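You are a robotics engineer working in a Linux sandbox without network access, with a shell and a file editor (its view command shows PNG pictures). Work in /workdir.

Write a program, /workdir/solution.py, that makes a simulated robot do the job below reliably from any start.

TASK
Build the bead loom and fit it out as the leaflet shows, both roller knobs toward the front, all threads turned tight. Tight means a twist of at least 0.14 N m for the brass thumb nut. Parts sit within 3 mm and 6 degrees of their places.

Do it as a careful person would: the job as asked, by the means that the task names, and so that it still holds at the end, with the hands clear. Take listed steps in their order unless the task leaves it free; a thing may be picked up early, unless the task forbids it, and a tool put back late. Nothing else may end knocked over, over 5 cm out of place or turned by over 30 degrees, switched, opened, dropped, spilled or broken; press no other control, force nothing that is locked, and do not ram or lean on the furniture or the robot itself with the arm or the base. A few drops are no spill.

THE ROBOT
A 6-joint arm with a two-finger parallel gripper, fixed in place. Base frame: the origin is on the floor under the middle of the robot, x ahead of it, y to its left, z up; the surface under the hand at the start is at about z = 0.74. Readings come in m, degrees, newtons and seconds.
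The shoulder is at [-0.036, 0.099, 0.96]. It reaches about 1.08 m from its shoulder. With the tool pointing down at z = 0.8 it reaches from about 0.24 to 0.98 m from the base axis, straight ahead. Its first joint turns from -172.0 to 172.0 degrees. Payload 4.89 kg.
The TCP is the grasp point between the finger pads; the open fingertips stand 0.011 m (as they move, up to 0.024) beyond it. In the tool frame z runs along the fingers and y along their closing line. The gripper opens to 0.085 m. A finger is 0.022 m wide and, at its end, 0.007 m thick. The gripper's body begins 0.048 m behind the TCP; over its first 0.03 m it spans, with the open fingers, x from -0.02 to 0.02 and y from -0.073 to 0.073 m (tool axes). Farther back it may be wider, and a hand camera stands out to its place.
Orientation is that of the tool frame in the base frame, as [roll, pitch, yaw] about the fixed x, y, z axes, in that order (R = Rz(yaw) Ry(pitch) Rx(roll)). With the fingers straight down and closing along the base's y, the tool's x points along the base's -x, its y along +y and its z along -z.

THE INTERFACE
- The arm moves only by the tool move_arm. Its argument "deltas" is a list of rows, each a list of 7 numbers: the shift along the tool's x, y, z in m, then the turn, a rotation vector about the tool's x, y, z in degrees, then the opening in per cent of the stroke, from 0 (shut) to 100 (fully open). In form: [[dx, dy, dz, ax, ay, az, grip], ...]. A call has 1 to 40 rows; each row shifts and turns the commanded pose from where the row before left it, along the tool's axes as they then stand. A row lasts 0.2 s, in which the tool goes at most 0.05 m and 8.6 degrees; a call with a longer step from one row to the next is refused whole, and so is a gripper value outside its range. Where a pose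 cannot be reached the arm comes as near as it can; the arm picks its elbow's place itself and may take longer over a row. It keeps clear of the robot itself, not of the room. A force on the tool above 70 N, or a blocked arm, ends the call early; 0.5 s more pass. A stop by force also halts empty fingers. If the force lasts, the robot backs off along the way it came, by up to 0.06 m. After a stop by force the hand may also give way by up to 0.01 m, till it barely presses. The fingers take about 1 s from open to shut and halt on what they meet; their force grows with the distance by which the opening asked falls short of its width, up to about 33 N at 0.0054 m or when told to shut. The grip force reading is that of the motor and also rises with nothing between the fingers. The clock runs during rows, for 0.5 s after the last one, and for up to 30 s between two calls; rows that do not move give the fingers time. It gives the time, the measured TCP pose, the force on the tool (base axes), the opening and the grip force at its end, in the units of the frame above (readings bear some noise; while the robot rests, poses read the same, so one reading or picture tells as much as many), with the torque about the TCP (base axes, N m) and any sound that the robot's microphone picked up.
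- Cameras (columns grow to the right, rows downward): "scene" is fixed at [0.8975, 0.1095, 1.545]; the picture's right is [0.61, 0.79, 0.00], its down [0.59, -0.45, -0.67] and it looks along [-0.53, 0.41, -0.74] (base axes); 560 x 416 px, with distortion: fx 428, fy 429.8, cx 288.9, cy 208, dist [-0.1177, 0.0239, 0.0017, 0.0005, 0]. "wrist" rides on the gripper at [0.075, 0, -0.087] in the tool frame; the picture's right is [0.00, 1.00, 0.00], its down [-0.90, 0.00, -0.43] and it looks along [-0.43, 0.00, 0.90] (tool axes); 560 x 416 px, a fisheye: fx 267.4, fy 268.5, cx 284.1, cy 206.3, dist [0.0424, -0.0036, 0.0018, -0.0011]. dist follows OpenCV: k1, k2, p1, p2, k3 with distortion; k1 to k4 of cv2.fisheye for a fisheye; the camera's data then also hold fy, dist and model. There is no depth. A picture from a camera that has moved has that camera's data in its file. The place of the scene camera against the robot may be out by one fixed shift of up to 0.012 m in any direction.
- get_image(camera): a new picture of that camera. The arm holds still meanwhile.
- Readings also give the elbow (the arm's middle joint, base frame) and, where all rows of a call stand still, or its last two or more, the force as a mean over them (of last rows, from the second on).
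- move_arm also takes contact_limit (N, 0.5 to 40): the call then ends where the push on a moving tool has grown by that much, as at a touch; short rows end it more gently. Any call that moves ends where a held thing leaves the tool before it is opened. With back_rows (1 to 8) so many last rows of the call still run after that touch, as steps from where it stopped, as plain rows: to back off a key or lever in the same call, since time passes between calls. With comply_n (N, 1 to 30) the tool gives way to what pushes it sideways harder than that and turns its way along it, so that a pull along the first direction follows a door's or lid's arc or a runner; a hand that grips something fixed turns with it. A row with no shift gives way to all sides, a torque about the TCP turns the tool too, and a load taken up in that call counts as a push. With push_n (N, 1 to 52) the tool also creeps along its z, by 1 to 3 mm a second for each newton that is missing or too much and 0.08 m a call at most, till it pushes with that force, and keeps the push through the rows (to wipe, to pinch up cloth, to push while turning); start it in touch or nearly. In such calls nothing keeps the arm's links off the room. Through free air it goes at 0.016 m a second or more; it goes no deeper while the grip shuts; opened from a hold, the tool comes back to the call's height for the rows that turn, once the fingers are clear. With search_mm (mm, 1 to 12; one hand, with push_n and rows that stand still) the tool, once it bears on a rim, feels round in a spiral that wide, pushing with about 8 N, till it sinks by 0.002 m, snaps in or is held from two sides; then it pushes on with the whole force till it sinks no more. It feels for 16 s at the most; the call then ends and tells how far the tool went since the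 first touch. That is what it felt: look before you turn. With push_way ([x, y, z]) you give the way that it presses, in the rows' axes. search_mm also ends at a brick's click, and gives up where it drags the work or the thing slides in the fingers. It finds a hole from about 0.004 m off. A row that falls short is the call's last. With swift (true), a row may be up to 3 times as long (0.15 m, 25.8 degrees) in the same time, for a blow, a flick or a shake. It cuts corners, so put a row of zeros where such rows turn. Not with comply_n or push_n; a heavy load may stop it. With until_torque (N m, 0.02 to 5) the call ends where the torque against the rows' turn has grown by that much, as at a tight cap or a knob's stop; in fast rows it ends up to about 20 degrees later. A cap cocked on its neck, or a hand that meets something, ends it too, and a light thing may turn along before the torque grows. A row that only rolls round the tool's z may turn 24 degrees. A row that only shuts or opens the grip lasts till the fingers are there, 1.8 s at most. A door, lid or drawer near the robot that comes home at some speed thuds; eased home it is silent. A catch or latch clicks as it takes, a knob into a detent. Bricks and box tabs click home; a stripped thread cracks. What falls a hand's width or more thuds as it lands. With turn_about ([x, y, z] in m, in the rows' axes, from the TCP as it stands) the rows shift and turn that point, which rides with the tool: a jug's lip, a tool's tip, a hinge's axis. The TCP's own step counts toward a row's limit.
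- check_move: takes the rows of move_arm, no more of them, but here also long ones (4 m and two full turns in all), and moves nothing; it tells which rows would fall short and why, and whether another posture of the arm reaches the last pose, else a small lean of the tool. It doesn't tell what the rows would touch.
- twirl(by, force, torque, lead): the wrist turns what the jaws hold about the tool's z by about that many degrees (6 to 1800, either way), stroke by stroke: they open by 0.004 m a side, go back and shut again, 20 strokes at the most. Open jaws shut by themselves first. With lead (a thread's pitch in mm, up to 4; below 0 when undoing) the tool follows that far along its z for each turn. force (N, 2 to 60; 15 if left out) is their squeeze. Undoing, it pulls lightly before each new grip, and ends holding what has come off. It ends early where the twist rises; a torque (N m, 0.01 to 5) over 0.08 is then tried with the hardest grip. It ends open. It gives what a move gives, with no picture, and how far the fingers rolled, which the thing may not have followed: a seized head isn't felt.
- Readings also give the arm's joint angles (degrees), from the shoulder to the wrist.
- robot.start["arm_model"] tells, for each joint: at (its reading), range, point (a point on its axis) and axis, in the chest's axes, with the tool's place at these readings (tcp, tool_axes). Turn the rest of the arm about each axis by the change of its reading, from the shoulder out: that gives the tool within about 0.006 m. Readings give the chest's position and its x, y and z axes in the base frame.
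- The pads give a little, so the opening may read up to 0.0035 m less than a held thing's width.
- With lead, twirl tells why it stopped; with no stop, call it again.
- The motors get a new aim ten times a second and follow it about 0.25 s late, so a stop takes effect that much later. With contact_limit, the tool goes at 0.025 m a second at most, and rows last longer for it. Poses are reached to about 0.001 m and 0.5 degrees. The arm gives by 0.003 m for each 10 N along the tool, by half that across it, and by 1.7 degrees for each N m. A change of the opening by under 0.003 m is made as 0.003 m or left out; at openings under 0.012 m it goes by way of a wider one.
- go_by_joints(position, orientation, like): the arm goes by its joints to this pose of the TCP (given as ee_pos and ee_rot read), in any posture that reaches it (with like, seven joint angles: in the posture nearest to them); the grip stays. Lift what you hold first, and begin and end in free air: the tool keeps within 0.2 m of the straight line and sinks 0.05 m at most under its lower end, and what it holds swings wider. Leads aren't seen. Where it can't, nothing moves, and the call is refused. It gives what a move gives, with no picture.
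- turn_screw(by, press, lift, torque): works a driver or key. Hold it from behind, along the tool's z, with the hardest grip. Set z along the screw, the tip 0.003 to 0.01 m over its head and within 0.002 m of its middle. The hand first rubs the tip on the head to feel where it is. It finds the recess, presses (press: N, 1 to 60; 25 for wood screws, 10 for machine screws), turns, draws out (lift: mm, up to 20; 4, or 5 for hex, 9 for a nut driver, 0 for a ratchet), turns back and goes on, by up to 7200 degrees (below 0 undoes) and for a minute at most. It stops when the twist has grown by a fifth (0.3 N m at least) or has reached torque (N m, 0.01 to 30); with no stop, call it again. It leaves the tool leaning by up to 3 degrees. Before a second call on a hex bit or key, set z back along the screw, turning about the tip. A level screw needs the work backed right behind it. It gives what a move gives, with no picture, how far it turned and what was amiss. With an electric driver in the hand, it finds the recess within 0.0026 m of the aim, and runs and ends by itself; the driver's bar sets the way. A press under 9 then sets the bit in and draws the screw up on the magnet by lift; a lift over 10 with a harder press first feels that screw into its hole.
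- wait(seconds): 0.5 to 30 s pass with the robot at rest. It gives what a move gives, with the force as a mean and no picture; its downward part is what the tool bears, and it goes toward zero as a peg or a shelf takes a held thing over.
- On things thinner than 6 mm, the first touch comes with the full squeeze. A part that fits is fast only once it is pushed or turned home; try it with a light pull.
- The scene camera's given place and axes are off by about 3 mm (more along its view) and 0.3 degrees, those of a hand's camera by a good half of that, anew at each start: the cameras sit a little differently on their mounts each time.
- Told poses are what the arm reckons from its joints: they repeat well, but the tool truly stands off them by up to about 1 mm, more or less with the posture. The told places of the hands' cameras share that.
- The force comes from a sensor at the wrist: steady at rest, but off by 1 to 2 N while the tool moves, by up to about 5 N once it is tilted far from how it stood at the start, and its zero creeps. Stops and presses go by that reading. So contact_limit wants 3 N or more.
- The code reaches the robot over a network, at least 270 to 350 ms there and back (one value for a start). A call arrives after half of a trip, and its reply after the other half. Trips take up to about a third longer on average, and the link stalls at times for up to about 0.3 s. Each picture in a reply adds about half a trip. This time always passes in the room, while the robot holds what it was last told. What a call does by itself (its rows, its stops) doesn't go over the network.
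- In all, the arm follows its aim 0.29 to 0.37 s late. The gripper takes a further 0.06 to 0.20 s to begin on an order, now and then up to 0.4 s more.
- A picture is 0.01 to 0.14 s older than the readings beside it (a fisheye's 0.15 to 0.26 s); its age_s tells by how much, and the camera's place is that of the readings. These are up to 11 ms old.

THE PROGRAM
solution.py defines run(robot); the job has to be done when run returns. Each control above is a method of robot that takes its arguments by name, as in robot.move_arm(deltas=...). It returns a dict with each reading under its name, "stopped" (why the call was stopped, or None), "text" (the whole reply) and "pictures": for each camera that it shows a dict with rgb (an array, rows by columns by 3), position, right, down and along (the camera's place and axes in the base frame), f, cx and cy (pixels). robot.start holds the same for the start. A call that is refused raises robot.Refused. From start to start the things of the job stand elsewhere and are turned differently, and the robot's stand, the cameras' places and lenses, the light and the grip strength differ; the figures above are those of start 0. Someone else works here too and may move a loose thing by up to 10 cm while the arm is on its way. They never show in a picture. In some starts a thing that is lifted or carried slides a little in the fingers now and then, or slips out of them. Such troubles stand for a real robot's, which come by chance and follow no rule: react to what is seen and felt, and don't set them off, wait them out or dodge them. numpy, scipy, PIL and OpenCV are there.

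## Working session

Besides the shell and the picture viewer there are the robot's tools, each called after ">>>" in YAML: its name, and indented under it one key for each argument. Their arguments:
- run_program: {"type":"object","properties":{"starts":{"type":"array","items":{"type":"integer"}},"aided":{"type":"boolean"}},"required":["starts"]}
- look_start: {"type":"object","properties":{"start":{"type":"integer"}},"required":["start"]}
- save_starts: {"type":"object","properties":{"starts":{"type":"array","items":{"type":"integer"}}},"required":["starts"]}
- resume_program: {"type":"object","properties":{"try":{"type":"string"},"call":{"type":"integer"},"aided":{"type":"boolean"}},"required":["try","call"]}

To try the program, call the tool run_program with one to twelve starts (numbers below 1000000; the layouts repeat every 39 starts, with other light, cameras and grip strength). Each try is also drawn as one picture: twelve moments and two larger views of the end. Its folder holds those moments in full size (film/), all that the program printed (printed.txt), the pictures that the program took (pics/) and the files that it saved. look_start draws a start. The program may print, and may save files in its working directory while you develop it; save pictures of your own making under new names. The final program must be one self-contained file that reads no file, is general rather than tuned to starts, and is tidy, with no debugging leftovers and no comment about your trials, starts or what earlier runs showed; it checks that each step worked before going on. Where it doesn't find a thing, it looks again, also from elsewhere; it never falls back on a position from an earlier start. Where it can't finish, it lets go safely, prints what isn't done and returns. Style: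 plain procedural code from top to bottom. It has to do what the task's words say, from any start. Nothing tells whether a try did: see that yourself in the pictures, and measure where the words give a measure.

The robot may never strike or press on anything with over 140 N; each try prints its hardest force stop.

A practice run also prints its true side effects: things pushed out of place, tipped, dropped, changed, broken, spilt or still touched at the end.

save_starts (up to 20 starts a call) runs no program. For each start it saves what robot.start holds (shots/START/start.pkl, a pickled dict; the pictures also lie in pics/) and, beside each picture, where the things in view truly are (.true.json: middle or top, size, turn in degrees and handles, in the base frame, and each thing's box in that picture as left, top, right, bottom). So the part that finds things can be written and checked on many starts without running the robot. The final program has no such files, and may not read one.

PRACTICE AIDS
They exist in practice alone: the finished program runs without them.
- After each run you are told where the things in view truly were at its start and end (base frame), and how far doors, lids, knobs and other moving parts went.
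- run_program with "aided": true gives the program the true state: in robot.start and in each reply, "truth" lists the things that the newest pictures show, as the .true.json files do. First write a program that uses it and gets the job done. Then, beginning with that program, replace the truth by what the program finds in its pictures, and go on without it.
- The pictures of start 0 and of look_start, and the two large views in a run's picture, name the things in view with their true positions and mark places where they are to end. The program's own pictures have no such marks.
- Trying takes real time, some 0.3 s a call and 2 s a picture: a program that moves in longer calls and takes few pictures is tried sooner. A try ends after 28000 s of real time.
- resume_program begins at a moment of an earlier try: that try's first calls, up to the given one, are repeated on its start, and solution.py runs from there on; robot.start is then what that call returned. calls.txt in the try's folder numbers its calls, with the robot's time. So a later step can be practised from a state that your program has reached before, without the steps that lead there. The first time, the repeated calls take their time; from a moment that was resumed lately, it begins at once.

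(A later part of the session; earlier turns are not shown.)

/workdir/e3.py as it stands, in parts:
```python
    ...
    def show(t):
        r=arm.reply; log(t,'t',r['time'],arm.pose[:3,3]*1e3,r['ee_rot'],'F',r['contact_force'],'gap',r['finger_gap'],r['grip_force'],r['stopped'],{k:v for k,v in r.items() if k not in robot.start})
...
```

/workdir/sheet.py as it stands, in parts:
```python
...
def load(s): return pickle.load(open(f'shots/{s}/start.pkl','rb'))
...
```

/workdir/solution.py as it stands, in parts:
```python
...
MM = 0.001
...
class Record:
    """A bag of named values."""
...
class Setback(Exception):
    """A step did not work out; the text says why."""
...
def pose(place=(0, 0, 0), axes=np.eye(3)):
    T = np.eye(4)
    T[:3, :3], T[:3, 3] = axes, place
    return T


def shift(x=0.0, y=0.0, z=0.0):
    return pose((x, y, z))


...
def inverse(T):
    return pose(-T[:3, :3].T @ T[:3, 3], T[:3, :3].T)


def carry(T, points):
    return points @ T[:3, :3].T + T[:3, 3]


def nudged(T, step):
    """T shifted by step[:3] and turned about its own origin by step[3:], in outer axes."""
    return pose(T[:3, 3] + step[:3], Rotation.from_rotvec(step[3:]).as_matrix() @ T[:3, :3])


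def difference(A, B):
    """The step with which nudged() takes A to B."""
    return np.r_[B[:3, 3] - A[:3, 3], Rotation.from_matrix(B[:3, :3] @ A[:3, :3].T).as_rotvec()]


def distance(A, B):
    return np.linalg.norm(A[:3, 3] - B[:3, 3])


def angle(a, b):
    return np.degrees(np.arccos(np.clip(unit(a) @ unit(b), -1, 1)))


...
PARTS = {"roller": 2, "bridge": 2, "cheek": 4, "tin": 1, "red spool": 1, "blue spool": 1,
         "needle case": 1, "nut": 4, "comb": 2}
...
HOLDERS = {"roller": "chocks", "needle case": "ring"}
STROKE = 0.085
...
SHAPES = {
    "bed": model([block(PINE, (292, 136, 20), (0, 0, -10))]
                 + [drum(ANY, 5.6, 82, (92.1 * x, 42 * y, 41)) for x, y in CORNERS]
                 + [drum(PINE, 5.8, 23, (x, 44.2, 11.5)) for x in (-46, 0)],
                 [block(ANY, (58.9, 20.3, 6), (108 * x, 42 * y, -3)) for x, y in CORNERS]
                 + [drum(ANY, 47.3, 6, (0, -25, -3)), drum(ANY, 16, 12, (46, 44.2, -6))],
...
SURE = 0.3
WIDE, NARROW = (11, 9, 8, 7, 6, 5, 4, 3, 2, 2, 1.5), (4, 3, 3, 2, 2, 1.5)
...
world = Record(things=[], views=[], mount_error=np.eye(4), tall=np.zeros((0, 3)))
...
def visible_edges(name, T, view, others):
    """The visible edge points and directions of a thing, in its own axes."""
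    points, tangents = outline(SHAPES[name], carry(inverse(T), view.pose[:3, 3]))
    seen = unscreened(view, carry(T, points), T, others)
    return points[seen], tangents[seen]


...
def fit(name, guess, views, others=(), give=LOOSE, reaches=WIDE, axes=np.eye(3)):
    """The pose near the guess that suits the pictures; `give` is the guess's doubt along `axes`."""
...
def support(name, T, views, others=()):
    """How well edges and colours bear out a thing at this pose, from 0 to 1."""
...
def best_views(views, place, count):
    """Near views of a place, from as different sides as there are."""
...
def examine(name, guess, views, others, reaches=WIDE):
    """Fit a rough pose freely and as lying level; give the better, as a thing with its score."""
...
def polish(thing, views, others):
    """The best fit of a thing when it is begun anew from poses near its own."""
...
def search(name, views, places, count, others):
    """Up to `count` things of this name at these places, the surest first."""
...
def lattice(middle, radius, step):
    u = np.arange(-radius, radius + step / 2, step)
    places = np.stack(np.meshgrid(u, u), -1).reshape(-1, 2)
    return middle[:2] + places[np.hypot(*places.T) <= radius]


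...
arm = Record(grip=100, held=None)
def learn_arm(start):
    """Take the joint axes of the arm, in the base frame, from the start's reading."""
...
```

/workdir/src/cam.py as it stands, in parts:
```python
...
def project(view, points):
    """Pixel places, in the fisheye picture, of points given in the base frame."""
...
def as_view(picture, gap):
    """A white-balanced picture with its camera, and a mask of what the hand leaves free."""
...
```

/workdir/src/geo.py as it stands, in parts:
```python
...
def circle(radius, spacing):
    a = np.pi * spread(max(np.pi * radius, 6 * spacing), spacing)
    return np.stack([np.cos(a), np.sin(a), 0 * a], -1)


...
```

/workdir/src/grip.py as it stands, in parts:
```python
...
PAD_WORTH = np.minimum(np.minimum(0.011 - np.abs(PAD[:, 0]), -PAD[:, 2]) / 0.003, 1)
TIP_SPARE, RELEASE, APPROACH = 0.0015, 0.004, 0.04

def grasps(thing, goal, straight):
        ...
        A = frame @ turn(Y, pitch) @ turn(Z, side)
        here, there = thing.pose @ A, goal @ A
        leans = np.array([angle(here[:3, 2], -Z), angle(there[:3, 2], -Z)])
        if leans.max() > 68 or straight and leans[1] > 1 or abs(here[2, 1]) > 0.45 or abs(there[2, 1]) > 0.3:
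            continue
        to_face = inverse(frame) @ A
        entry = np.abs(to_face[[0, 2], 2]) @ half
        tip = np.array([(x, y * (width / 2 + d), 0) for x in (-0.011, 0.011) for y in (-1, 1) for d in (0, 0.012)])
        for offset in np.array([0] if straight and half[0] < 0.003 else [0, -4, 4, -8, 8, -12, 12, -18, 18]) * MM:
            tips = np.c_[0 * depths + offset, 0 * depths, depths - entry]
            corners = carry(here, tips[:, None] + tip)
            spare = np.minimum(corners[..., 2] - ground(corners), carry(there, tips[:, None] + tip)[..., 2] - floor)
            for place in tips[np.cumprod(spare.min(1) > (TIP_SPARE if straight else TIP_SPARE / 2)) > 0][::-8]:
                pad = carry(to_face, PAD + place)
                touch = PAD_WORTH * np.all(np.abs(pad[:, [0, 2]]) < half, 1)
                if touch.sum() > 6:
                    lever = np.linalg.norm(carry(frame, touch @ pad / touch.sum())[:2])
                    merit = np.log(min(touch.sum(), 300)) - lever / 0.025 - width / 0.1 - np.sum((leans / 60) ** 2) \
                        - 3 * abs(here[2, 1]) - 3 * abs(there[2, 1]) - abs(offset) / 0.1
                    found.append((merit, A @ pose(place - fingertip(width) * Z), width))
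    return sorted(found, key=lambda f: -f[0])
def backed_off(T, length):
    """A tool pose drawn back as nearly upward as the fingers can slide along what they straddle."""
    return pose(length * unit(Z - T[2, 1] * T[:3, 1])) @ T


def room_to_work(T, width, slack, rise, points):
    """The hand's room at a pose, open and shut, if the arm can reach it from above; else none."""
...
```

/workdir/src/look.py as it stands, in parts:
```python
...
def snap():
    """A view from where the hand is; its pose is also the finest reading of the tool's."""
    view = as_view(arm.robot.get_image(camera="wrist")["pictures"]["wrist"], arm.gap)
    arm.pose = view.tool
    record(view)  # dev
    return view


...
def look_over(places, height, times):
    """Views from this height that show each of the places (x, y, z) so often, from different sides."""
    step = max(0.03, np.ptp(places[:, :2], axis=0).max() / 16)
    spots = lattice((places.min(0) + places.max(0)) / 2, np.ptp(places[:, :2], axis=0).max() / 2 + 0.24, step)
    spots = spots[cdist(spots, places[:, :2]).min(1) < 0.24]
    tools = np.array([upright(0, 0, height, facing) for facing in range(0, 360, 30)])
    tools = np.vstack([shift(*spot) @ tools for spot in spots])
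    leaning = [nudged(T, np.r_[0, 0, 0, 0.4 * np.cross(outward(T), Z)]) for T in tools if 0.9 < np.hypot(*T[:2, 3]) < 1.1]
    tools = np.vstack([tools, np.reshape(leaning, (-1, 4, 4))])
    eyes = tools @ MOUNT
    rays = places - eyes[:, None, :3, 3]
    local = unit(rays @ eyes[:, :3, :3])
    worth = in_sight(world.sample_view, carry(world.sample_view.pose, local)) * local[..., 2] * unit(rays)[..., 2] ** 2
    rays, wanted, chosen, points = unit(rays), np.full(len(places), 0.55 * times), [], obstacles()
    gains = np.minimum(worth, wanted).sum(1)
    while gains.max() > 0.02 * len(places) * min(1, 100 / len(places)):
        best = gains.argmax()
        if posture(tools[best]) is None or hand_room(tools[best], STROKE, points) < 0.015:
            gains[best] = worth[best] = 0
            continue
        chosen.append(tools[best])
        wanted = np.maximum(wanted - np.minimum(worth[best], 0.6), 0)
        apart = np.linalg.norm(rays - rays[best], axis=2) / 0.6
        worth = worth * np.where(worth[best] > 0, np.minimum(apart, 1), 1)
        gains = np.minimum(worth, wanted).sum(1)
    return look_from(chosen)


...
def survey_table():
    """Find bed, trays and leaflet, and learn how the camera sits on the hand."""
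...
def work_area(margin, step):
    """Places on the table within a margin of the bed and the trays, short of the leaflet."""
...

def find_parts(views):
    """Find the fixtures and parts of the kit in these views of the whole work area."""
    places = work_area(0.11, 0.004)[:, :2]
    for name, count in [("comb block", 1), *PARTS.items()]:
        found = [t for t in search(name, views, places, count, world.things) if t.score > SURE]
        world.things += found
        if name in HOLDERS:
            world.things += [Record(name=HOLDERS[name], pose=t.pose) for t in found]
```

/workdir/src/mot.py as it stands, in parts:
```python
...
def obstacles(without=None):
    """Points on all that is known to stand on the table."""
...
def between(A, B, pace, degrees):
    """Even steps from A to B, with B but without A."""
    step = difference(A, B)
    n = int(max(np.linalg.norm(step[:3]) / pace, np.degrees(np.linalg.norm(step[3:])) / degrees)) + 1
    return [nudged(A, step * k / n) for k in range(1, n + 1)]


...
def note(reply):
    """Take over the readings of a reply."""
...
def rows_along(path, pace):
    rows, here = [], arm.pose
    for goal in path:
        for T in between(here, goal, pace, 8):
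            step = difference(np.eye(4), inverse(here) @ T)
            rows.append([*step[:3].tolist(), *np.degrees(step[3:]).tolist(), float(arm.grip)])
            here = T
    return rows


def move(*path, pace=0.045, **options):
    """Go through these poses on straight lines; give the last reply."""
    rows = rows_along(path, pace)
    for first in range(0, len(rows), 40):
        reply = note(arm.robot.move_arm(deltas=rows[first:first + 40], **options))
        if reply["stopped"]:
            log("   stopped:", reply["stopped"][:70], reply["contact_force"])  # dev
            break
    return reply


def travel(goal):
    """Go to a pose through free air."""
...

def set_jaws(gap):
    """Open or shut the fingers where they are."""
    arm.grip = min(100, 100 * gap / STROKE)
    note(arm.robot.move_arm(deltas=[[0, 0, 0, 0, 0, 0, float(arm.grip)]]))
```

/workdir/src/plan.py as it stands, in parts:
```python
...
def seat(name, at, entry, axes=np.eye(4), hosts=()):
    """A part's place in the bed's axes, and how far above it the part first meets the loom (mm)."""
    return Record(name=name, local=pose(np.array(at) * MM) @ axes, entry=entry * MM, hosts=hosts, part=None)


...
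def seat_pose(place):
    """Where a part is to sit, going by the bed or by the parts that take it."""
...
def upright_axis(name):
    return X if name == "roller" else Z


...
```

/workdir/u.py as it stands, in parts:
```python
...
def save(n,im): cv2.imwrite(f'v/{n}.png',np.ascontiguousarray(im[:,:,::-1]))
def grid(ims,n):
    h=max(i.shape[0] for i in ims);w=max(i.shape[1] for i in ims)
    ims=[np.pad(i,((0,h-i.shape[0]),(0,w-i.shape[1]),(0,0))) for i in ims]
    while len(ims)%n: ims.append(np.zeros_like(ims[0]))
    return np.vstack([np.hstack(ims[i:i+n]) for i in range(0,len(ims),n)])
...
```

```bash
cd /workdir && python3 - <<'E'
s=open('src/grip.py').read()
s=s.replace("for offset in np.array([0] if straight and half[0] < 0.003 else [0, -4, 4, -8, 8, -12, 12, -18, 18]) * MM:",
"for offset in OFFSETS[np.abs(OFFSETS) < (half[0] / 3 if straight else 1)]:")
s=s.replace("TIP_SPARE, RELEASE, APPROACH","OFFSETS = np.array([0, -4, 4, -8, 8, -12, 12, -18, 18]) * MM\nTIP_SPARE, RELEASE, APPROACH")
s=s.replace("> 0][::-8]:","> 0][::-4][:5]:")
open('src/grip.py','w').write(s)
s=open('src/mot.py').read()
s=s.replace('''    for goal in path:
        for T in between(here, goal, pace, 8):''','''    for goal, length in zip(path, np.broadcast_to(pace, len(path))):
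        for T in between(here, goal, length, 8):''')
s=s.replace('''"""Go through these poses on straight lines; give the last reply."""''','''"""Go through these poses on straight lines, at one pace (m a row) or one each; give the last reply."""''')
s=s.replace('''def set_jaws(gap):
    """Open or shut the fingers where they are."""
    arm.grip = min(100, 100 * gap / STROKE)
    note(arm.robot.move_arm(deltas=[[0, 0, 0, 0, 0, 0, float(arm.grip)]]))''','''def stand(rows=1, **options):
    """Rows that don't move the tool."""
    return note(arm.robot.move_arm(deltas=[[0, 0, 0, 0, 0, 0, float(arm.grip)]] * rows, **options))


def set_jaws(gap):
    """Open or shut the fingers where they are."""
    arm.grip = min(100, 100 * gap / STROKE)
    stand()''')
open('src/mot.py','w').write(s)
s=open('src/look.py').read()
i=s.index('def find_parts(')
s=s[:i].rstrip()+'\n'
open('src/look.py','w').write(s)
E
cat > src/track.py <<'E'


# ---------------------------------------------------------------- keeping track of the parts

def loose_parts(name=None):
    seated = [place.part for place in SEATS]
    return [t for t in world.things if t.name in PARTS and name in (None, t.name) and t not in seated]


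def besides(thing):
    return [t for t in world.things if t is not thing]


def missing():
    counts = {name: count - sum(t.name == name for t in world.things) for name, count in PARTS.items()}
    return {name: count for name, count in counts.items() if count}


def seek(views, places, effort=1):
    """Seek the missing parts at these places."""
    for name, count in missing().items():
        found = [t for t in search(name, views, places[:, :2], count, world.things, effort) if t.score > SURE]
        log("found", name, [(round(t.score, 2), t.pose[:3, 3], round(angle(t.pose[:3, 2], Z))) for t in found])  # dev
        world.things += found
        if name in HOLDERS and not any(t.name == HOLDERS[name] for t in world.things):
            world.things += [Record(name=HOLDERS[name], pose=t.pose) for t in found]


def refit(views, things):
    """Fit these loose parts anew, and forget those that the views don't show."""
    for thing in things:
        if len(best_views(views, thing.pose[:3, 3], 3)) == 3:
            others = besides(thing)
            again = polish(examine(thing.name, thing.pose, views, others), views, others)
            log("refit", thing.name, round(again.score, 2), difference(thing.pose, again.pose)[:3] * 1e3, round(angle(again.pose[:3, 2], Z)))  # dev
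            thing.pose, thing.score = again.pose, again.score
            if thing.score < SURE:
                world.things.remove(thing)


def look_closely(thing):
    """Look at a part from near by, and fit it anew."""
    place = thing.pose[:3, 3]
    views = look_over(place + 0.015 * np.array([0 * X, X, -X, Y, -Y]), max(0.85, place[2] + 0.08), 4)
    world.things.remove(thing)
    others = list(world.things)
    tried = [polish(examine(thing.name, thing.pose, views, others), views, others)]
    tried += search(thing.name, views, lattice(place, 0.02, 0.002), 1, others, 2)
    best = max(tried, key=lambda t: t.score)
    log("close", thing.name, [round(t.score, 2) for t in tried], difference(thing.pose, best.pose)[:3] * 1e3, round(angle(best.pose[:3, 2], Z)))  # dev
    if best.score > SURE:
        best.studied = True
        world.things.append(best)


def review(place, radius, effort=1):
    """Look over the table round a place; fit the parts there anew and seek the missing ones."""
    places = work_area(0.1 + 0.05 * effort, 0.004)
    places = places[np.linalg.norm(places[:, :2] - place[:2], axis=1) < radius]
    views = look_over(places[::len(places) // 150 + 1], 0.91, 3)
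    refit(views, [t for t in loose_parts() if np.linalg.norm(t.pose[:2, 3] - place[:2]) < radius])
    seek(views, places, effort)


def take_stock(views):
    """Find the fixtures and the parts of the kit."""
    views = views + look_over(work_area(0.1, 0.04), 0.91, 3)
    places = work_area(0.11, 0.004)
    world.things += [t for t in search("comb block", views, places[:, :2], 1, world.things) if t.score > SURE]
    seek(views, places)
    seek(views, places, 4)


def shift_bed(T):
    """Take a new pose for the bed, with all that sits on it."""
    change = T @ inverse(world.bed.pose)
    for thing in [world.bed] + [place.part for place in SEATS if place.part]:
        thing.pose = change @ thing.pose


def glimpse(thing, view, give, reaches=(6, 5, 4, 3, 2, 2, 1.5), axes=np.eye(3)):
    """A thing's pose as one view refines it, and how well that view bears it out."""
    others = besides(thing)
    T = fit(thing.name, thing.pose, [view], others, np.array(give), reaches, axes)
    return T, support(thing.name, T, [view], others)


def check_neighbours(view, thing):
    """Make sure that the loose parts round a thing are still where they were seen."""
    for other in loose_parts():
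        if other is not thing and distance(other.pose, thing.pose) < 0.16:
            if len(visible_edges(other.name, other.pose, view, besides(other))[0]) > 40:
                score = glimpse(other, view, [0.001] * 3 + [0.03] * 3, NARROW)[1]
                log("   neighbour", other.name, round(score, 2)) if score < 0.3 else None  # dev
                if score < 0.1:
                    raise Setback(f"a {other.name} near by has been moved")
E
cat > src/job.py <<'E'


# ---------------------------------------------------------------- handling the parts

QUICK, GENTLE = 0.005, 0.0015


def raised(T, height):
    return shift(z=height) @ T


def track_load():
    if arm.held:
        arm.held.pose = arm.pose @ arm.hold


def lift_clear():
    """Lift the held thing off its seat or from between its neighbours."""
    thing = arm.held
    track_load()
    body, points = carry(thing.pose, SHAPES[thing.name].points), obstacles()
    beside = points[cKDTree(body[:, :2]).query(points[:, :2])[0] < 0.008]
    height = max(0.025, beside[:, 2].max(initial=0) + 0.008 - body[:, 2].min())
    reply = move(raised(arm.pose, 0.015), raised(arm.pose, height), pace=[0.004, 0.012])
    track_load()
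    if reply["stopped"]:
        raise Setback(f"the {thing.name} did not come up")


def pick_up(thing, plan):
    """Grip a thing as planned and lift it clear."""
    arm.grip = min(100, 100 * (plan.width + 2 * plan.slack) / STROKE)
    travel(backed_off(thing.pose @ plan.grasp, APPROACH))
    view = snap()
    T, score = glimpse(thing, view, [0.002, 0.002, 0.0003, 0.005, 0.005, 0.05])
    log("pick", thing.name, round(score, 2), difference(thing.pose, T) * 1e3)  # dev
    if score < 0.2 or distance(T, thing.pose) > 0.005:
        raise Setback(f"the {thing.name} is not where it was")
    check_neighbours(view, thing)
    thing.pose, goal = T, T @ plan.grasp
    move(backed_off(goal, APPROACH - 0.006), backed_off(goal, 0.003), goal, pace=[QUICK, QUICK, GENTLE], contact_limit=4)
    if distance(arm.pose, goal) > 0.003:
        raise Setback(f"the fingers met something on their way to the {thing.name}")
    set_jaws(0)
    log("   gap", arm.gap, plan.width, difference(goal, arm.pose) * 1e3)  # dev
    if not plan.width - 0.004 < arm.gap < plan.width + 0.002:
        raise Setback(f"the fingers did not close squarely on the {thing.name}")
    ideal = inverse(plan.grasp)
    arm.hold = nudged(ideal, difference(ideal, inverse(arm.pose) @ thing.pose) * [1, 0, 1, 0, 1, 0])
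    arm.held, arm.width = thing, plan.width
    lift_clear()


def check_hold(view):
    """See how the held thing sits in the fingers now."""
    thing, axes = arm.held, arm.pose[:3, :3]
    track_load()
    expected = thing.pose
    T, score = glimpse(thing, view, [0.001, 0.0003, 0.0003, 0.005, 0.01, 0.005], NARROW, axes)
    log("hold", thing.name, round(score, 2), difference(arm.hold, inverse(arm.pose) @ T) * 1e3)  # dev
    score *= 1.15
    for drop, pitch in itertools.product((0, 0.004, 0.009), (0, -0.15, 0.15)):
        thing.pose = nudged(expected, np.r_[-drop * Z, pitch * axes[:, 1]])
        slipped, other = glimpse(thing, view, [0.004, 0.0003, 0.004, 0.005, 0.15, 0.005], WIDE, axes)
        log("     free", round(other, 2), difference(arm.hold, inverse(arm.pose) @ slipped) * 1e3) if drop == pitch == 0 or other > score else None  # dev
        if other > score:
            T, score = slipped, other
    thing.pose, arm.hold = T, inverse(arm.pose) @ T


def let_go():
    """Open the fingers a little and draw them back."""
    track_load()
    arm.held = None
    set_jaws(arm.gap + 2 * RELEASE + 0.001)
    move(backed_off(arm.pose, 0.015), backed_off(arm.pose, APPROACH), pace=[QUICK, 0.012])


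def set_down(goal):
    """Put the held thing down at a pose."""
    thing = arm.held
    travel(raised(goal @ inverse(arm.hold), APPROACH - 0.015))
    view = snap()
    check_hold(view)
    check_neighbours(view, thing)
    T = goal @ inverse(arm.hold)
    if room_to_work(T, arm.width, RELEASE, APPROACH, obstacles()) < 0:
        raise Setback(f"the {thing.name} has slid in the fingers")
    move(raised(T, 0.02), raised(T, 0.005), raised(T, -0.004), pace=[QUICK, QUICK, 0.001], contact_limit=3.5)
    log("   down", difference(T, arm.pose) * 1e3)  # dev
    if distance(arm.pose, T) > 0.006:
        raise Setback(f"the {thing.name} met something on its way down")
    let_go()
    thing.pose, thing.studied = goal, True


def check_loom(view, place):
    """Fit the bed, and the parts that make a seat, anew."""
    T, score = glimpse(world.bed, view, [0.003, 0.003, 0.0002, 0.001, 0.001, 0.02])
    log("loom", round(score, 2), difference(world.bed.pose, T) * 1e3)  # dev
    if score < 0.2 or distance(T, world.bed.pose) > 0.004:
        raise Setback("the bed is not where it was")
    shift_bed(T)
    for host in place.hosts:
        host.part.pose, score = glimpse(host.part, view, [0.0004, 0.0004, 0.0001, 0.001, 0.001, 0.008], NARROW)
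        log("   host", round(score, 2), difference(host.local, inverse(T) @ host.part.pose) * 1e3)  # dev


def work_down(T, entry):
    """Lower the tool to this pose, feeling for the way where the held thing bears on a rim."""
    for _ in range(4):
        above = arm.pose[2, 3] - T[2, 3]
        stages = [(h, pace) for h, pace in ((entry + 0.003, QUICK), (max(entry - 0.003, 0.001), GENTLE), (0.007, QUICK), (-0.003, 0.001))]
        stages = [(h, pace) for k, (h, pace) in enumerate(stages) if h < min([above] + [g for g, _ in stages[:k]])]
        reply = move(*(raised(T, h) for h, _ in stages), pace=[pace for _, pace in stages], contact_limit=4)
        log("   lowered", difference(T, arm.pose) * 1e3, reply["contact_force"])  # dev
        if arm.pose[2, 3] - T[2, 3] < 0.002:
            return
        reply = stand(3, push_n=10, search_mm=3)
        log("   searched", difference(T, arm.pose) * 1e3, reply["contact_force"], reply["text"][:300])  # dev
        T = pose([*arm.pose[:2, 3], T[2, 3]], T[:3, :3])
        if arm.pose[2, 3] - T[2, 3] < 0.001:
            return
    raise Setback(f"the {arm.held.name} did not go into its seat")


def screw_down(T, entry):
    """Set the held nut on its rod and turn it tight."""
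    reply = move(raised(T, entry + 0.003), raised(T, 0), pace=[QUICK, 0.001], contact_limit=4)
    log("   nut lowered", difference(T, arm.pose) * 1e3, reply["contact_force"])  # dev
    for _ in range(5):
        reply = note(arm.robot.twirl(by=1800, torque=0.2, lead=1))
        log("   twirl", difference(T, arm.pose) * 1e3, reply["stopped"], reply["text"][:400])  # dev
        if reply["stopped"]:
            break


def seat_part(place, goal):
    """Put the held thing into its seat, at about this pose, and see that it sits there."""
    thing = arm.held
    heading = inverse(seat_pose(place)) @ goal
    travel(raised(goal @ inverse(arm.hold), place.entry + HOVER + 0.004))
    view = snap()
    check_hold(view)
    check_loom(view, place)
    goal = seat_pose(place) @ heading
    T = goal @ inverse(arm.hold)
    if room_to_work(T, arm.width, RELEASE, place.entry + HOVER, obstacles()) < 0 or angle(T[:3, 2], -Z) > 12:
        raise Setback(f"the {thing.name} has slid in the fingers")
    move(raised(T, place.entry + HOVER), pace=0.003)
    if thing.name == "nut":
        screw_down(T, place.entry)
    else:
        work_down(T, place.entry)
    let_go()
    thing.pose = goal
    thing.pose, score = glimpse(thing, snap(), [0.0007, 0.0007, 0.003, 0.03, 0.03, 0.03])
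    log("seated", thing.name, round(score, 2), difference(goal, thing.pose) * 1e3)  # dev
    place.part = thing


def fill(place):
    """Bring a part to this seat."""
    for _ in range(4):
        things = sorted(loose_parts(place.name), key=lambda t: angle(t.pose[:3, :3] @ upright_axis(t.name), Z))
        for planner, thing in itertools.product((plan_seating, plan_righting, plan_turning), things):
            plan = planner(thing, place)
            if plan:
                break
        else:
            raise Setback("no plan")
        log("PLAN", planner.__name__, thing.name, thing.pose[:3, 3], round(plan.merit, 2), plan.width, plan.grasp[:3, 3] * 1e3, plan.goal[:3, 3])  # dev
        if (planner is not plan_seating or thing.name == "comb") and not hasattr(thing, "studied"):
            look_closely(thing)
            continue
        pick_up(thing, plan)
        if planner is plan_seating:
            return seat_part(place, plan.goal)
        set_down(plan.goal)


def run(robot):
    arm.robot = robot
    arm.robot = Counted(robot)  # dev
    if not restore():  # dev
        learn_arm(robot.start)
        note(robot.start)
        take_stock(survey_table())
    for place in SEATS:
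        if not place.part:
            checkpoint()  # dev
            fill(place)
E
cat > src/devlog.py <<'E'


import pickle as _pk, time as _tm, os as _os
_t0, _n = _tm.time(), [0]
RESUME = None
def log(*a):
    np.set_printoptions(precision=1 if 0 else 4, suppress=True, linewidth=200)
    a = [np.round(x, 1) if isinstance(x, np.ndarray) and x.shape == (6,) else x for x in a]
    line = f"[{getattr(arm, 'time', 0):6.1f} {_tm.time() - _t0:5.0f} #{getattr(getattr(arm, 'robot', None), 'n', 0)} p{_n[0]}] " + " ".join(str(x) for x in a).replace("\n", " | ")
    if isinstance(getattr(arm, 'robot', None), Counted) and not _os.environ.get('STUB'):
        with open('log.txt', 'a') as f: f.write(line + "\n")
    else: print(line, flush=True)
def _state():
    w = dict(vars(world)); v = w['sample_view']; w['sample_view'] = Record(**{**vars(v), 'maps': None, 'image': None, 'grey': None})
    return _pk.dumps(_plain(({k: x for k, x in vars(arm).items() if k != 'robot'}, w, [s.part for s in SEATS]), {}))
def _plain(x, seen):
    if isinstance(x, Record):
        if id(x) not in seen:
            seen[id(x)] = d = {'__r': 1}
            d.update({k: _plain(v, seen) for k, v in vars(x).items()})
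        return seen[id(x)]
    if isinstance(x, dict): return {k: _plain(v, seen) for k, v in x.items()}
    if isinstance(x, (list, tuple)): return type(x)(_plain(v, seen) for v in x)
    return x
def _rich(x, seen):
    if isinstance(x, dict) and '__r' in x:
        if id(x) not in seen:
            seen[id(x)] = r = Record()
            vars(r).update({k: _rich(v, seen) for k, v in x.items() if k != '__r'})
        return seen[id(x)]
    if isinstance(x, dict): return {k: _rich(v, seen) for k, v in x.items()}
    if isinstance(x, (list, tuple)): return type(x)(_rich(v, seen) for v in x)
    return x
def _load(b):
    a, w, parts = _rich(_pk.loads(b), {})
    vars(arm).update(a); vars(world).update(w)
    for s, p in zip(SEATS, parts): s.part = p
def record(view):
    _n[0] += 1
    if _os.environ.get('STUB'): return
    with open('shots.pkl', 'ab') as f:
        _pk.dump((arm.robot.last, arm.gap, arm.robot.n, world.mount_error, [(t.name, t.pose) for t in world.things], arm.held and (world.things.index(arm.held), arm.hold), arm.robot.truth), f)
def checkpoint():
    if not _os.environ.get('STUB'): open(f'state{arm.robot.n}.pkl', 'wb').write(_state())
    log('CHECKPOINT', sum(s.part is not None for s in SEATS))
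def restore():
    if RESUME:
        _load(open(f'/workdir/runs/{RESUME[0]}/state{RESUME[1]}.pkl', 'rb').read()); arm.robot.n = RESUME[1]; note(arm.robot.start)
    return RESUME
class Counted:
    def __init__(self, robot):
        self.robot, self.n, self.Refused, self.start, self.truth = robot, 0, robot.Refused, robot.start, None
    def __getattr__(self, name):
        def call(**k):
            self.n += 1
            r = getattr(self.robot, name)(**k)
            if name == 'get_image':
                c = dict(r['pictures']['wrist']); c['rgb'] = cv2.imencode('.png', c['rgb'])[1]; self.last = c
            self.truth = r.get('truth', self.truth)
            return r
        return call
E
cat > mk.sh <<'E'
#!/bin/bash
# ./mk.sh [run call]
cd /workdir; for f in $(cat src/ORDER) devlog; do cat src/$f.py; done > solution.py; [ -n "$2" ] && echo "RESUME = ('$1', $2)" >> solution.py; python3 -m py_compile solution.py
E
echo "geo kit cam kin mot look grip plan track job" > src/ORDER; ./mk.sh; head -5 runs/011_start4/calls.txt; df -h /workdir | tail -1; du -sh runs
```

```text
1 2.4 s move_arm
2 2.8 s get_image
3 8.6 s move_arm
4 8.9 s get_image
5 14.7 s move_arm
/dev/vda        252G  2.0G   80G   3% /
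496M	runs
```

>>> run_program:
  starts: [27,15]
  aided: true

```text
start 27: the program crashed; ended at 304 s after 101 calls; force stops 0; side effects: bl spool blue is still touched; picture: runs/013_start27/film.png
truly, at the start (base frame, m): bead loom bed middle [0.658, -0.079, 0.791], turned -100.0 degrees; loom cheek middle [0.571, 0.184, 0.779], turned -7.0 degrees; loom cheek middle [0.502, 0.331, 0.779], turned -141.0 degrees; loom cheek middle [0.652, 0.174, 0.779], turned -99.0 degrees; loom cheek middle [0.703, 0.212, 0.779], turned 104.0 degrees; warp roller middle [0.535, -0.29, 0.76], turned -90.0 degrees; loom bridge middle [0.589, 0.323, 0.754], turned 146.0 degrees; warp comb middle [0.511, -0.488, 0.743], turned 96.0 degrees; warp roller middle [0.535, -0.347, 0.76], turned -90.0 degrees; loom bridge middle [0.479, 0.141, 0.754], turned -92.0 degrees; warp comb middle [0.535, -0.45, 0.761], turned -90.0 degrees; red thread spool middle [0.695, -0.28, 0.766], turned -90.0 degrees; blue thread spool middle [0.472, -0.39, 0.766], turned -53.0 degrees; yellow needle case middle [0.695, -0.383, 0.778], turned -90.0 degrees; seed bead tin middle [0.701, -0.472, 0.761], turned -61.0 degrees; brass thumb nut middle [0.637, -0.287, 0.755], turned 90.0 degrees
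truly, at the end (base frame, m): bead loom bed middle [0.651, -0.074, 0.791], turned -98.0 degrees; loom cheek middle [0.571, 0.184, 0.779], turned -7.0 degrees; loom cheek middle [0.502, 0.331, 0.779], turned -141.0 degrees; loom cheek middle [0.652, 0.174, 0.779], turned -99.0 degrees; loom cheek middle [0.703, 0.212, 0.779], turned 104.0 degrees; warp roller middle [0.535, -0.29, 0.76], turned -90.0 degrees; loom bridge middle [0.589, 0.323, 0.754], turned 146.0 degrees; warp comb middle [0.511, -0.488, 0.743], turned 96.0 degrees; warp roller middle [0.535, -0.347, 0.76], turned -90.0 degrees; loom bridge middle [0.479, 0.141, 0.754], turned -92.0 degrees; warp comb middle [0.535, -0.45, 0.761], turned -90.0 degrees; red thread spool middle [0.695, -0.28, 0.766], turned -90.0 degrees; blue thread spool middle [0.694, -0.079, 0.778], turned -163.0 degrees; yellow needle case middle [0.688, -0.126, 0.777], turned 12.0 degrees; seed bead tin middle [0.627, -0.071, 0.767], turned -60.0 degrees; brass thumb nut middle [0.637, -0.287, 0.755], turned 90.0 degrees
Traceback (most recent call last):
  File "solution.py", line 1664, in run
    fill(place)
    ~~~~^^^^^^^
  File "solution.py", line 1650, in fill
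    return seat_part(place, plan.goal)
  File "solution.py", line 1626, in seat_part
    work_down(T, place.entry)
    ~~~~~~~~~^^^^^^^^^^^^^^^^
  File "solution.py", line 1596, in work_down
    raise Setback(f"the {arm.held.name} did not go into its seat")
<run_path>.Setback: the blue spool did not go into its seat

start 15: the program crashed; ended at 281 s after 101 calls; force stops 0; side effects: none; picture: runs/013_start15/film.png
truly, at the start (base frame, m): bead loom bed middle [0.429, 0.512, 0.791], turned 2.0 degrees; loom cheek middle [0.113, 0.367, 0.779], turned 126.0 degrees; loom cheek middle [0.157, 0.496, 0.779], turned 169.0 degrees; loom cheek middle [0.207, 0.422, 0.779], turned -110.0 degrees; loom cheek middle [0.064, 0.484, 0.779], turned 114.0 degrees; warp roller middle [0.64, 0.385, 0.76], turned 0.0 degrees; loom bridge middle [0.025, 0.333, 0.754], turned 5.0 degrees; warp comb middle [0.651, 0.573, 0.759], turned 172.0 degrees; warp roller middle [0.697, 0.385, 0.76], turned 0.0 degrees; loom bridge middle [0.205, 0.319, 0.754], turned 69.0 degrees; warp comb middle [0.8, 0.385, 0.761], turned 0.0 degrees; red thread spool middle [0.612, 0.559, 0.766], turned 177.0 degrees; blue thread spool middle [0.695, 0.524, 0.766], turned 148.0 degrees; yellow needle case middle [0.733, 0.545, 0.778], turned 0.0 degrees; seed bead tin middle [0.812, 0.563, 0.761], turned -113.0 degrees; brass thumb nut middle [0.792, 0.439, 0.755], turned -20.0 degrees
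truly, at the end (base frame, m): bead loom bed middle [0.428, 0.512, 0.791], turned 2.0 degrees; loom cheek middle [0.113, 0.367, 0.779], turned 126.0 degrees; loom cheek middle [0.157, 0.496, 0.779], turned 169.0 degrees; loom cheek middle [0.207, 0.422, 0.779], turned -110.0 degrees; loom cheek middle [0.064, 0.484, 0.779], turned 114.0 degrees; warp roller middle [0.64, 0.385, 0.76], turned 0.0 degrees; loom bridge middle [0.025, 0.333, 0.754], turned 5.0 degrees; warp comb middle [0.651, 0.573, 0.759], turned 172.0 degrees; warp roller middle [0.697, 0.385, 0.76], turned 0.0 degrees; loom bridge middle [0.205, 0.319, 0.754], turned 69.0 degrees; warp comb middle [0.8, 0.385, 0.761], turned 0.0 degrees; red thread spool middle [0.612, 0.559, 0.766], turned 177.0 degrees; blue thread spool middle [0.692, 0.461, 0.761], turned 138.0 degrees; yellow needle case middle [0.473, 0.558, 0.777], turned -121.0 degrees; seed bead tin middle [0.429, 0.487, 0.767], turned -23.0 degrees; brass thumb nut middle [0.792, 0.439, 0.755], turned -20.0 degrees
Traceback (most recent call last):
  File "solution.py", line 1664, in run
    fill(place)
    ~~~~^^^^^^^
  File "solution.py", line 1650, in fill
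    return seat_part(place, plan.goal)
  File "solution.py", line 1614, in seat_part
    travel(raised(goal @ inverse(arm.hold), place.entry + HOVER + 0.004))
    ~~~~~~^^^^^^^^^^^^^^^^^^^^^^^^^^^^^^^^^^^^^^^^^^^^^^^^^^^^^^^^^^^^^^^
  File "solution.py", line 987, in travel
    raise Setback("the arm did not arrive")
<run_path>.Setback: the arm did not arrive
```

```bash
cd /workdir && cat runs/013_start27/log.txt; cat runs/013_start15/log.txt
```

```text
[  19.8    62 #7 p3] bed 0.62 [ 0.6573 -0.0794  0.76  ]
[  54.9   182 #20 p9] trays [np.float64(0.39), np.float64(0.33)] raised 1767 1188
[  80.8   262 #28 p13] mount [ 0.5 -0.6 -2.1 -0.   2.8  0.8] [ 0.6575 -0.0793  0.7601] -99.7603422091073
[ 151.7   483 #60 p29] found roller [(np.float64(0.63), array([ 0.5423, -0.3477,  0.7611]), 90), (np.float64(0.61), array([ 0.5423, -0.2908,  0.7603]), 90)]
[ 151.7   488 #60 p29] found bridge [(np.float64(0.68), array([0.5886, 0.3226, 0.7546]), 0), (np.float64(0.62), array([0.4786, 0.1399, 0.7547]), 0)]
[ 151.7   503 #60 p29] found cheek [(np.float64(0.7), array([0.5706, 0.1835, 0.7804]), 0), (np.float64(0.68), array([0.6521, 0.173 , 0.7805]), 0), (np.float64(0.65), array([0.5021, 0.3303, 0.78  ]), 0), (np.float64(0.63), array([0.703 , 0.2116, 0.7805]), 0)]
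[ 151.7   506 #60 p29] found tin [(np.float64(0.64), array([ 0.7005, -0.4721,  0.7624]), 0)]
[ 151.7   508 #60 p29] found red spool [(np.float64(0.57), array([ 0.6947, -0.2799,  0.7677]), 0)]
[ 151.7   510 #60 p29] found blue spool [(np.float64(0.5), array([ 0.4718, -0.3897,  0.7677]), 0)]
[ 151.7   513 #60 p29] found needle case [(np.float64(0.42), array([ 0.6951, -0.3828,  0.7786]), 0)]
[ 151.7   516 #60 p29] found nut [(np.float64(0.52), array([ 0.6366, -0.391 ,  0.7561]), 0), (np.float64(0.51), array([ 0.6647, -0.348 ,  0.756 ]), 0), (np.float64(0.48), array([ 0.6371, -0.2875,  0.7562]), 7), (np.float64(0.47), array([ 0.6379, -0.5043,  0.7485]), 0)]
[ 151.7   520 #60 p29] found comb [(np.float64(0.57), array([ 0.5101, -0.4874,  0.7433]), 96), (np.float64(0.45), array([ 0.5342, -0.4481,  0.7624]), 10)]
[ 151.7   520 #60 p29] CHECKPOINT 0
[ 151.7   523 #60 p29] PLAN plan_seating tin [ 0.7005 -0.4721  0.7624] 3.42 0.046 [-0.      0.     16.8723] [ 0.6329 -0.075   0.7681]
[ 187.6   602 #62 p30] pick tin 0.68 [ 0.4  0.7  0.  -0.9 -0.2  0. ]
[ 193.9   623 #64 p30]    gap 0.0451 0.046 [-0.1  0.5  1.1  0.7 -3.3  1.1]
[ 200.4   655 #67 p31] hold tin 0.59 [ 0.1 -0.1 -0.1  0.5  0.5  0. ]
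[ 200.4   655 #67 p31]      free 0.6 [ 0.3 -0.1 -0.4  0.7  5.  -0. ]
[ 200.4   655 #67 p31] loom 0.59 [ 0.1  0.   0.2 -0.5 -0.1  0.5]
[ 206.0   677 #69 p31]    stopped: stopped in row 12: the force on the tool changed by as much as was ask [0.0, 0.5, 0.8]
[ 206.0   677 #69 p31]    lowered [ 0.4  0.4  0.3 -4.3  3.1 -1.2] [0.0, 0.5, 0.8]
[ 209.8   692 #72 p32] seated tin 0.56 [ 0.4  0.6  0.7 -0.6 -0.5  0. ]
[ 209.8   692 #72 p32] CHECKPOINT 1
[ 209.8   692 #72 p32] PLAN plan_seating needle case [ 0.6951 -0.3828  0.7786] 4.35 0.015 [-0.      0.     29.5652] [ 0.6933 -0.1321  0.7783]
[ 214.9   709 #74 p33] pick needle case 0.51 [ 0.3 -0.5 -0.1 -2.9  0.2  0.1]
[ 214.9   709 #74 p33]    neighbour roller 0.22
[ 220.4   725 #76 p33]    gap 0.0143 0.015 [ 0.2  0.4  0.1  3.6 -8.2  1.7]
[ 227.7   760 #79 p34] hold needle case 0.44 [-0.2 -0.2  0.   0.9 -3.5 -0. ]
[ 227.7   760 #79 p34]      free 0.56 [-2.5 -0.2  4.2  1.5 13.6 -0. ]
[ 227.7   760 #79 p34]      free 0.56 [-2.5 -0.2  4.1  1.4 12.5 -0.1]
[ 227.7   760 #79 p34]      free 0.56 [-2.8 -0.2  4.6  1.4 17.1 -0. ]
[ 227.7   760 #79 p34] loom 0.6 [0.2 0.2 0.4 0.2 0.5 0. ]
[ 232.8   783 #81 p34]    stopped: stopped in row 10: the force on the tool changed by as much as was ask [-0.3, 0.2, 0.9]
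[ 232.8   783 #81 p34]    lowered [-0.7 -0.2  7.1  0.2 -0.2 -4.6] [-0.3, 0.2, 0.9]
[ 239.1   820 #82 p34]    searched [ -0.6   4.2  -5.8 -11.1 -14.1  -6.7] [0.8, -0.5, 1.7] time: 239.1 | ee_pos: [0.6922, -0.1309, 0.8071] | ee_rot: [-179.2, 0.8, -100.1] | contact_force: [0.8, -0.5, 1.7] | mean force: [-0.53, 0.14, 7.45] | torque: [0.02, -0.02, 0.0] | finger_gap: 0.0143 | grip_force: 39.9 | joint angles: [-24.1, 34.1, 0.0, 98.2, 132.8, 89.0, -104.0] | elbow: [0.2811, -0.0909, 1.3121] | join
[ 242.9   836 #85 p35] seated needle case 0.5 [-0.5  1.  -2.1  0.4 10.  -0.1]
[ 242.9   836 #85 p35] CHECKPOINT 2
[ 242.9   836 #85 p35] PLAN plan_seating blue spool [ 0.4718 -0.3897  0.7677] 4.24 0.026000000000000002 [-0.     -0.     17.1088] [ 0.7013 -0.0865  0.7786]
[ 247.4   849 #87 p36] pick blue spool 0.52 [ 0.1 -0.2 -0.   1.9 -4.1  0.4]
[ 253.1   864 #89 p36]    gap 0.0257 0.026000000000000002 [ 0.1  0.2  0.2  0.5 -5.7 -5.4]
[ 260.9   906 #92 p37] hold blue spool 0.33 [  1.2   0.    0.3  -0.5 -14.6  -0. ]
[ 260.9   906 #92 p37]      free 0.48 [   0.3   -0.2    1.3    0.6 -100.4    0.1]
[ 260.9   906 #92 p37]      free 0.48 [   0.4   -0.2    1.2    0.5 -101.5    0. ]
[ 260.9   907 #92 p37] loom 0.63 [-0.2 -0.1 -0.1 -0.3 -0.1  0.2]
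[ 264.9   924 #94 p37]    stopped: stopped in row 5: the force on the tool changed by as much as was aske [-0.3, -0.4, 0.7]
[ 264.9   924 #94 p37]    lowered [ 0.1 -0.5 25.6  6.3  0.5  3.9] [-0.3, -0.4, 0.7]
[ 269.4   953 #95 p37]    searched [ -0.3   0.9   2.7 -27.9   9.5   3.1] [0.4, -0.2, 0.8] time: 269.4 | ee_pos: [0.7012, -0.088, 0.7996] | ee_rot: [-179.3, -3.9, 95.4] | contact_force: [0.4, -0.2, 0.8] | mean force: [-0.81, -0.21, 4.63] | torque: [-0.04, -0.05, 0.01] | finger_gap: 0.0257 | grip_force: 39.5 | joint angles: [-21.0, 35.6, 0.0, 96.0, 129.3, 86.9, 63.5] | elbow: [0.2931, -0.0822, 1.306] | joints
[ 270.9   963 #96 p37]    stopped: stopped in row 3: the force on the tool changed by as much as was aske [-0.1, -0.5, 0.5]
[ 270.9   963 #96 p37]    lowered [ -0.1  -0.3   2.8 -20.6   6.7   2.9] [-0.1, -0.5, 0.5]
[ 278.6  1021 #97 p37]    searched [ -2.6  -0.4   2.1 -18.2  -0.   -4.7] [-0.7, -0.2, 0.8] time: 278.6 | ee_pos: [0.6986, -0.0884, 0.799] | ee_rot: [-179.9, -4.4, 95.0] | contact_force: [-0.7, -0.2, 0.8] | mean force: [-0.24, 0.73, 7.86] | torque: [-0.02, -0.03, 0.02] | finger_gap: 0.0257 | grip_force: 40.2 | joint angles: [-21.4, 35.2, 0.0, 96.9, 130.0, 86.1, 63.6] | elbow: [0.2911, -0.083, 1.3069] | joints
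[ 280.4  1033 #98 p37]    stopped: stopped in row 4: the force on the tool changed by as much as was aske [-0.9, 0.2, 0.3]
[ 280.4  1033 #98 p37]    lowered [  0.    0.    2.1 -18.2  -0.   -4.7] [-0.9, 0.2, 0.3]
[ 286.9  1075 #99 p37]    searched [ 0.  -0.8  2.2 -5.6 -4.1 -3.4] [-0.8, 0.3, 0.8] time: 286.9 | ee_pos: [0.6986, -0.0892, 0.7991] | ee_rot: [179.8, -5.1, 95.1] | contact_force: [-0.8, 0.3, 0.8] | mean force: [-1.52, 0.68, 7.91] | torque: [-0.11, -0.04, 0.02] | finger_gap: 0.0257 | grip_force: 39.6 | joint angles: [-21.7, 35.2, 0.0, 97.0, 130.1, 85.4, 63.2] | elbow: [0.2899, -0.0841, 1.3072] | joints
[ 288.6  1084 #100 p37]    stopped: stopped in row 4: the force on the tool changed by as much as was aske [-0.4, 0.4, 0.1]
[ 288.6  1084 #100 p37]    lowered [ 0.2  0.6  2.3 -5.4 -5.9 -3.6] [-0.4, 0.4, 0.1]
[ 303.7  1163 #101 p37]    searched [ -4.4   7.4   2.   -5.9  -0.6 -29.3] [-3.7, -8.7, 7.4] time: 303.7 | ee_pos: [0.6942, -0.0818, 0.7989] | ee_rot: [-180.0, -5.1, 93.6] | contact_force: [-3.7, -8.7, 7.4] | mean force: [-0.71, -1.11, 7.32] | torque: [-0.05, -0.12, 0.04] | finger_gap: 0.0257 | grip_force: 40.2 | joint angles: [-21.2, 34.7, 0.0, 98.0, 130.5, 85.4, 65.1] | elbow: [0.288, -0.0809, 1.309] | joint
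[  14.2    47 #6 p3] bed 0.72 [0.4303 0.5114 0.7599]
[  38.9   136 #18 p9] trays [np.float64(0.49), np.float64(0.38)] raised 2113 1134
[  64.8   213 #26 p13] mount [ 1.3  0.8 -0.9 -4.7  1.3  3.9] [0.4293 0.5112 0.76  ] 1.9683907216565097
[ 120.9   395 #52 p26] found roller [(np.float64(0.62), array([0.6978, 0.3916, 0.7613]), 90), (np.float64(0.61), array([0.6407, 0.3918, 0.7611]), 90)]
[ 120.9   400 #52 p26] found bridge [(np.float64(0.73), array([0.0253, 0.333 , 0.7556]), 0), (np.float64(0.64), array([0.2057, 0.3184, 0.7558]), 0)]
[ 120.9   419 #52 p26] found cheek [(np.float64(0.73), array([0.0652, 0.4838, 0.781 ]), 0), (np.float64(0.72), array([0.2078, 0.4215, 0.7812]), 0), (np.float64(0.72), array([0.1579, 0.4956, 0.7811]), 0), (np.float64(0.71), array([0.1135, 0.3668, 0.7813]), 0)]
[ 120.9   422 #52 p26] found tin [(np.float64(0.72), array([0.8125, 0.5616, 0.762 ]), 0)]
[ 120.9   425 #52 p26] found red spool [(np.float64(0.59), array([0.6128, 0.558 , 0.7678]), 0)]
[ 120.9   427 #52 p26] found blue spool [(np.float64(0.54), array([0.6956, 0.523 , 0.7678]), 0)]
[ 120.9   429 #52 p26] found needle case [(np.float64(0.5), array([0.7335, 0.544 , 0.7787]), 0)]
[ 120.9   433 #52 p26] found nut [(np.float64(0.63), array([0.7377, 0.3048, 0.7501]), 14), (np.float64(0.56), array([0.7924, 0.4376, 0.7561]), 0), (np.float64(0.55), array([0.7822, 0.5019, 0.7559]), 5), (np.float64(0.54), array([0.7285, 0.4677, 0.7559]), 0)]
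[ 120.9   438 #52 p26] found comb [(np.float64(0.65), array([0.7992, 0.3835, 0.763 ]), 5), (np.float64(0.65), array([0.6517, 0.5719, 0.7606]), 0)]
[ 120.9   438 #52 p26] CHECKPOINT 0
[ 120.9   441 #52 p26] PLAN plan_righting tin [0.8125 0.5616 0.762 ] 3.86 0.046 [ 1.1203  0.3002 11.1262] [0.5373 0.3552 0.753 ]
[ 168.9   563 #60 p30] close tin [np.float64(0.67), np.float64(0.68)] [-0.5742  0.0998 -0.1243] 0
[ 168.9   566 #60 p30] PLAN plan_righting tin [0.812  0.5617 0.7618] 3.86 0.046 [-1.1598 -0.     11.1262] [0.5373 0.3552 0.753 ]
[ 179.4   596 #62 p31] pick tin 0.69 [ 0.2 -0.4 -0.1 -1.  -1.5  0. ]
[ 185.5   620 #64 p31]    gap 0.0448 0.046 [-0.1  0.9  0.7 -0.4 -1.9 -5.5]
[ 192.3   654 #67 p32] hold tin 0.64 [-0.9 -0.1  0.1 -0.2  2.1  0.1]
[ 192.3   654 #67 p32]      free 0.64 [-1.1 -0.1  0.4 -0.2  3.1  0. ]
[ 196.4   670 #68 p32]    stopped: stopped in row 13: the force on the tool changed by as much as was ask [0.8, 1.6, 2.2]
[ 196.4   670 #68 p32]    down [ 0.2  0.6  1.4  1.5 -1.7  1.3]
[ 200.1   683 #70 p32] PLAN plan_seating tin [0.5373 0.3552 0.753 ] 3.29 0.046 [-0.     -0.     16.3723] [0.4301 0.4863 0.7681]
[ 214.8   726 #73 p33] pick tin 0.59 [ 0.3 -0.1  0.3  0.2  0.5  0. ]
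[ 220.9   743 #75 p33]    gap 0.0452 0.046 [ 0.2  0.2  0.8  3.3 -2.3  1.7]
[ 225.9   767 #78 p34] hold tin 0.38 [ 0.4 -0.  -0.5  0.3  3.3  0. ]
[ 225.9   767 #78 p34]      free 0.41 [ 1.1 -0.1 -1.4  0.7 10.2 -0. ]
[ 225.9   768 #78 p34] loom 0.65 [-0.1 -0.   0.4 -0.6 -0.9  0.6]
[ 231.6   793 #80 p34]    stopped: stopped in row 13: the force on the tool changed by as much as was ask [-0.1, 1.5, 1.3]
[ 231.6   793 #80 p34]    lowered [-0.4  0.5 -0.5 -7.4  6.4 -5.3] [-0.1, 1.5, 1.3]
[ 235.3   808 #83 p35] seated tin 0.39 [-0.5  0.8 -0.1  6.4 11.9 -0. ]
[ 235.3   808 #83 p35] CHECKPOINT 1
[ 235.3   808 #83 p35] PLAN plan_seating needle case [0.7335 0.544  0.7787] 4.35 0.015 [ 0.     -0.     29.5652] [0.4736 0.557  0.7783]
[ 242.3   828 #85 p36] pick needle case 0.57 [ 0.2  0.4 -0.1  0.  -2.3 -0.1]
[ 247.6   845 #87 p36]    gap 0.0144 0.015 [-0.   0.6 -0.  -0.2  2.   4.9]
[ 255.0   892 #90 p37] hold needle case 0.53 [-0.4  0.2  0.1 -1.1 -7.2 -0. ]
[ 255.0   892 #90 p37]      free 0.6 [-2.   0.2  2.7 -1.4  1.8  0. ]
[ 255.0   892 #90 p37] loom 0.69 [-0.7 -0.4 -0.   0.1 -0.4 -0.4]
[ 261.7   926 #92 p37]    stopped: stopped in row 18: the force on the tool changed by as much as was ask [0.8, 0.8, 1.4]
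[ 261.7   926 #92 p37]    lowered [ 0.3 -0.1 -0.8 -0.3 -1.1  2.1] [0.8, 0.8, 1.4]
[ 265.2   942 #95 p38] seated needle case 0.56 [ 0.7 -0.2 -2.4 -2.6 -3.3  0. ]
[ 265.2   942 #95 p38] CHECKPOINT 2
[ 265.2   942 #95 p38] PLAN plan_seating blue spool [0.6956 0.523  0.7678] 4.23 0.026000000000000002 [-0.     -0.     17.1088] [0.4269 0.555  0.7782]
[ 270.3   956 #97 p39] pick blue spool 0.54 [-0.1  0.2 -0.1 -4.3  1.2 -0.3]
[ 275.7   976 #99 p39]    gap 0.0256 0.026000000000000002 [ 0.1 -0.2 -0.  -1.6 -1.3 -2.6]
[ 280.6  1005 #101 p39]    stopped: stopped in row 11: the held thing left the tool; the commanded pose is [-0.4, 0.3, 0.3]
[ 280.6  1005 #101 p39]    short: time: 280.6 | ee_pos: [0.4535, 0.5541, 0.9303] | ee_rot: [179.6, 0.1, 89.5] | contact_force: [-0.4, 0.3, 0.3] | torque: [-0.03, -0.04, -0.01] | finger_gap: 0.0 | grip_force: 22.4 | joint angles: [43.4, 29.2, 0.0, 8 [0.4269 0.5549 0.8303] [ 45.   34.5  92.9 127.3  90.2 133. ]
```

```bash
cd /workdir && cat >> dev.py <<'E'
def shots(run,first=1,last=9999):
    f=open(glob.glob(f'runs/{run}*')[0]+'/shots.pkl','rb');out={};k=0
    while True:
        try: c,gap,n,err,things,held,truth=pickle.load(f)
        except EOFError: return out
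        k+=1
        if first<=k<=last:
            world.mount_error=err;c=dict(c);c['rgb']=cv2.imdecode(c['rgb'],1);v=as_view(c,gap);v.n=n;v.gap=gap;v.truth=truth;v.err=err
            v.things=[Record(name=a,pose=T) for a,T in things];v.held=None
            if held: v.held=v.things[held[0]];v.hold=held[1];v.held.pose=v.tool@held[1]
            out[k]=v
def overlay(v,s=3,box=(130,60,430,340),things=None):
    im=cv2.resize(np.clip(v.image,0,255).astype(np.uint8),None,fx=s,fy=s,interpolation=cv2.INTER_CUBIC)
    for t in things if things is not None else v.things:
        P,_=visible_edges(t.name,t.pose,v,[o for o in v.things if o is not t])
        for u in (project(v,carry(t.pose,P))+0.5)*s-0.5 if len(P) else []: cv2.circle(im,(int(round(u[0])),int(round(u[1]))),1 if s>2 else 0,(0,255,0),-1)
    return np.ascontiguousarray(im[box[1]*s:box[3]*s,box[0]*s:box[2]*s])
E
python3 - <<'E'
from dev import *
A=shots('013_start27',30);B=shots('013_start15',30)
save('a',grid([overlay(v,3,(185,70,385,290)) for v in (A[31],A[34],A[37],B[34],B[37],A[36])],3))
E
```

```text
(no output)
```

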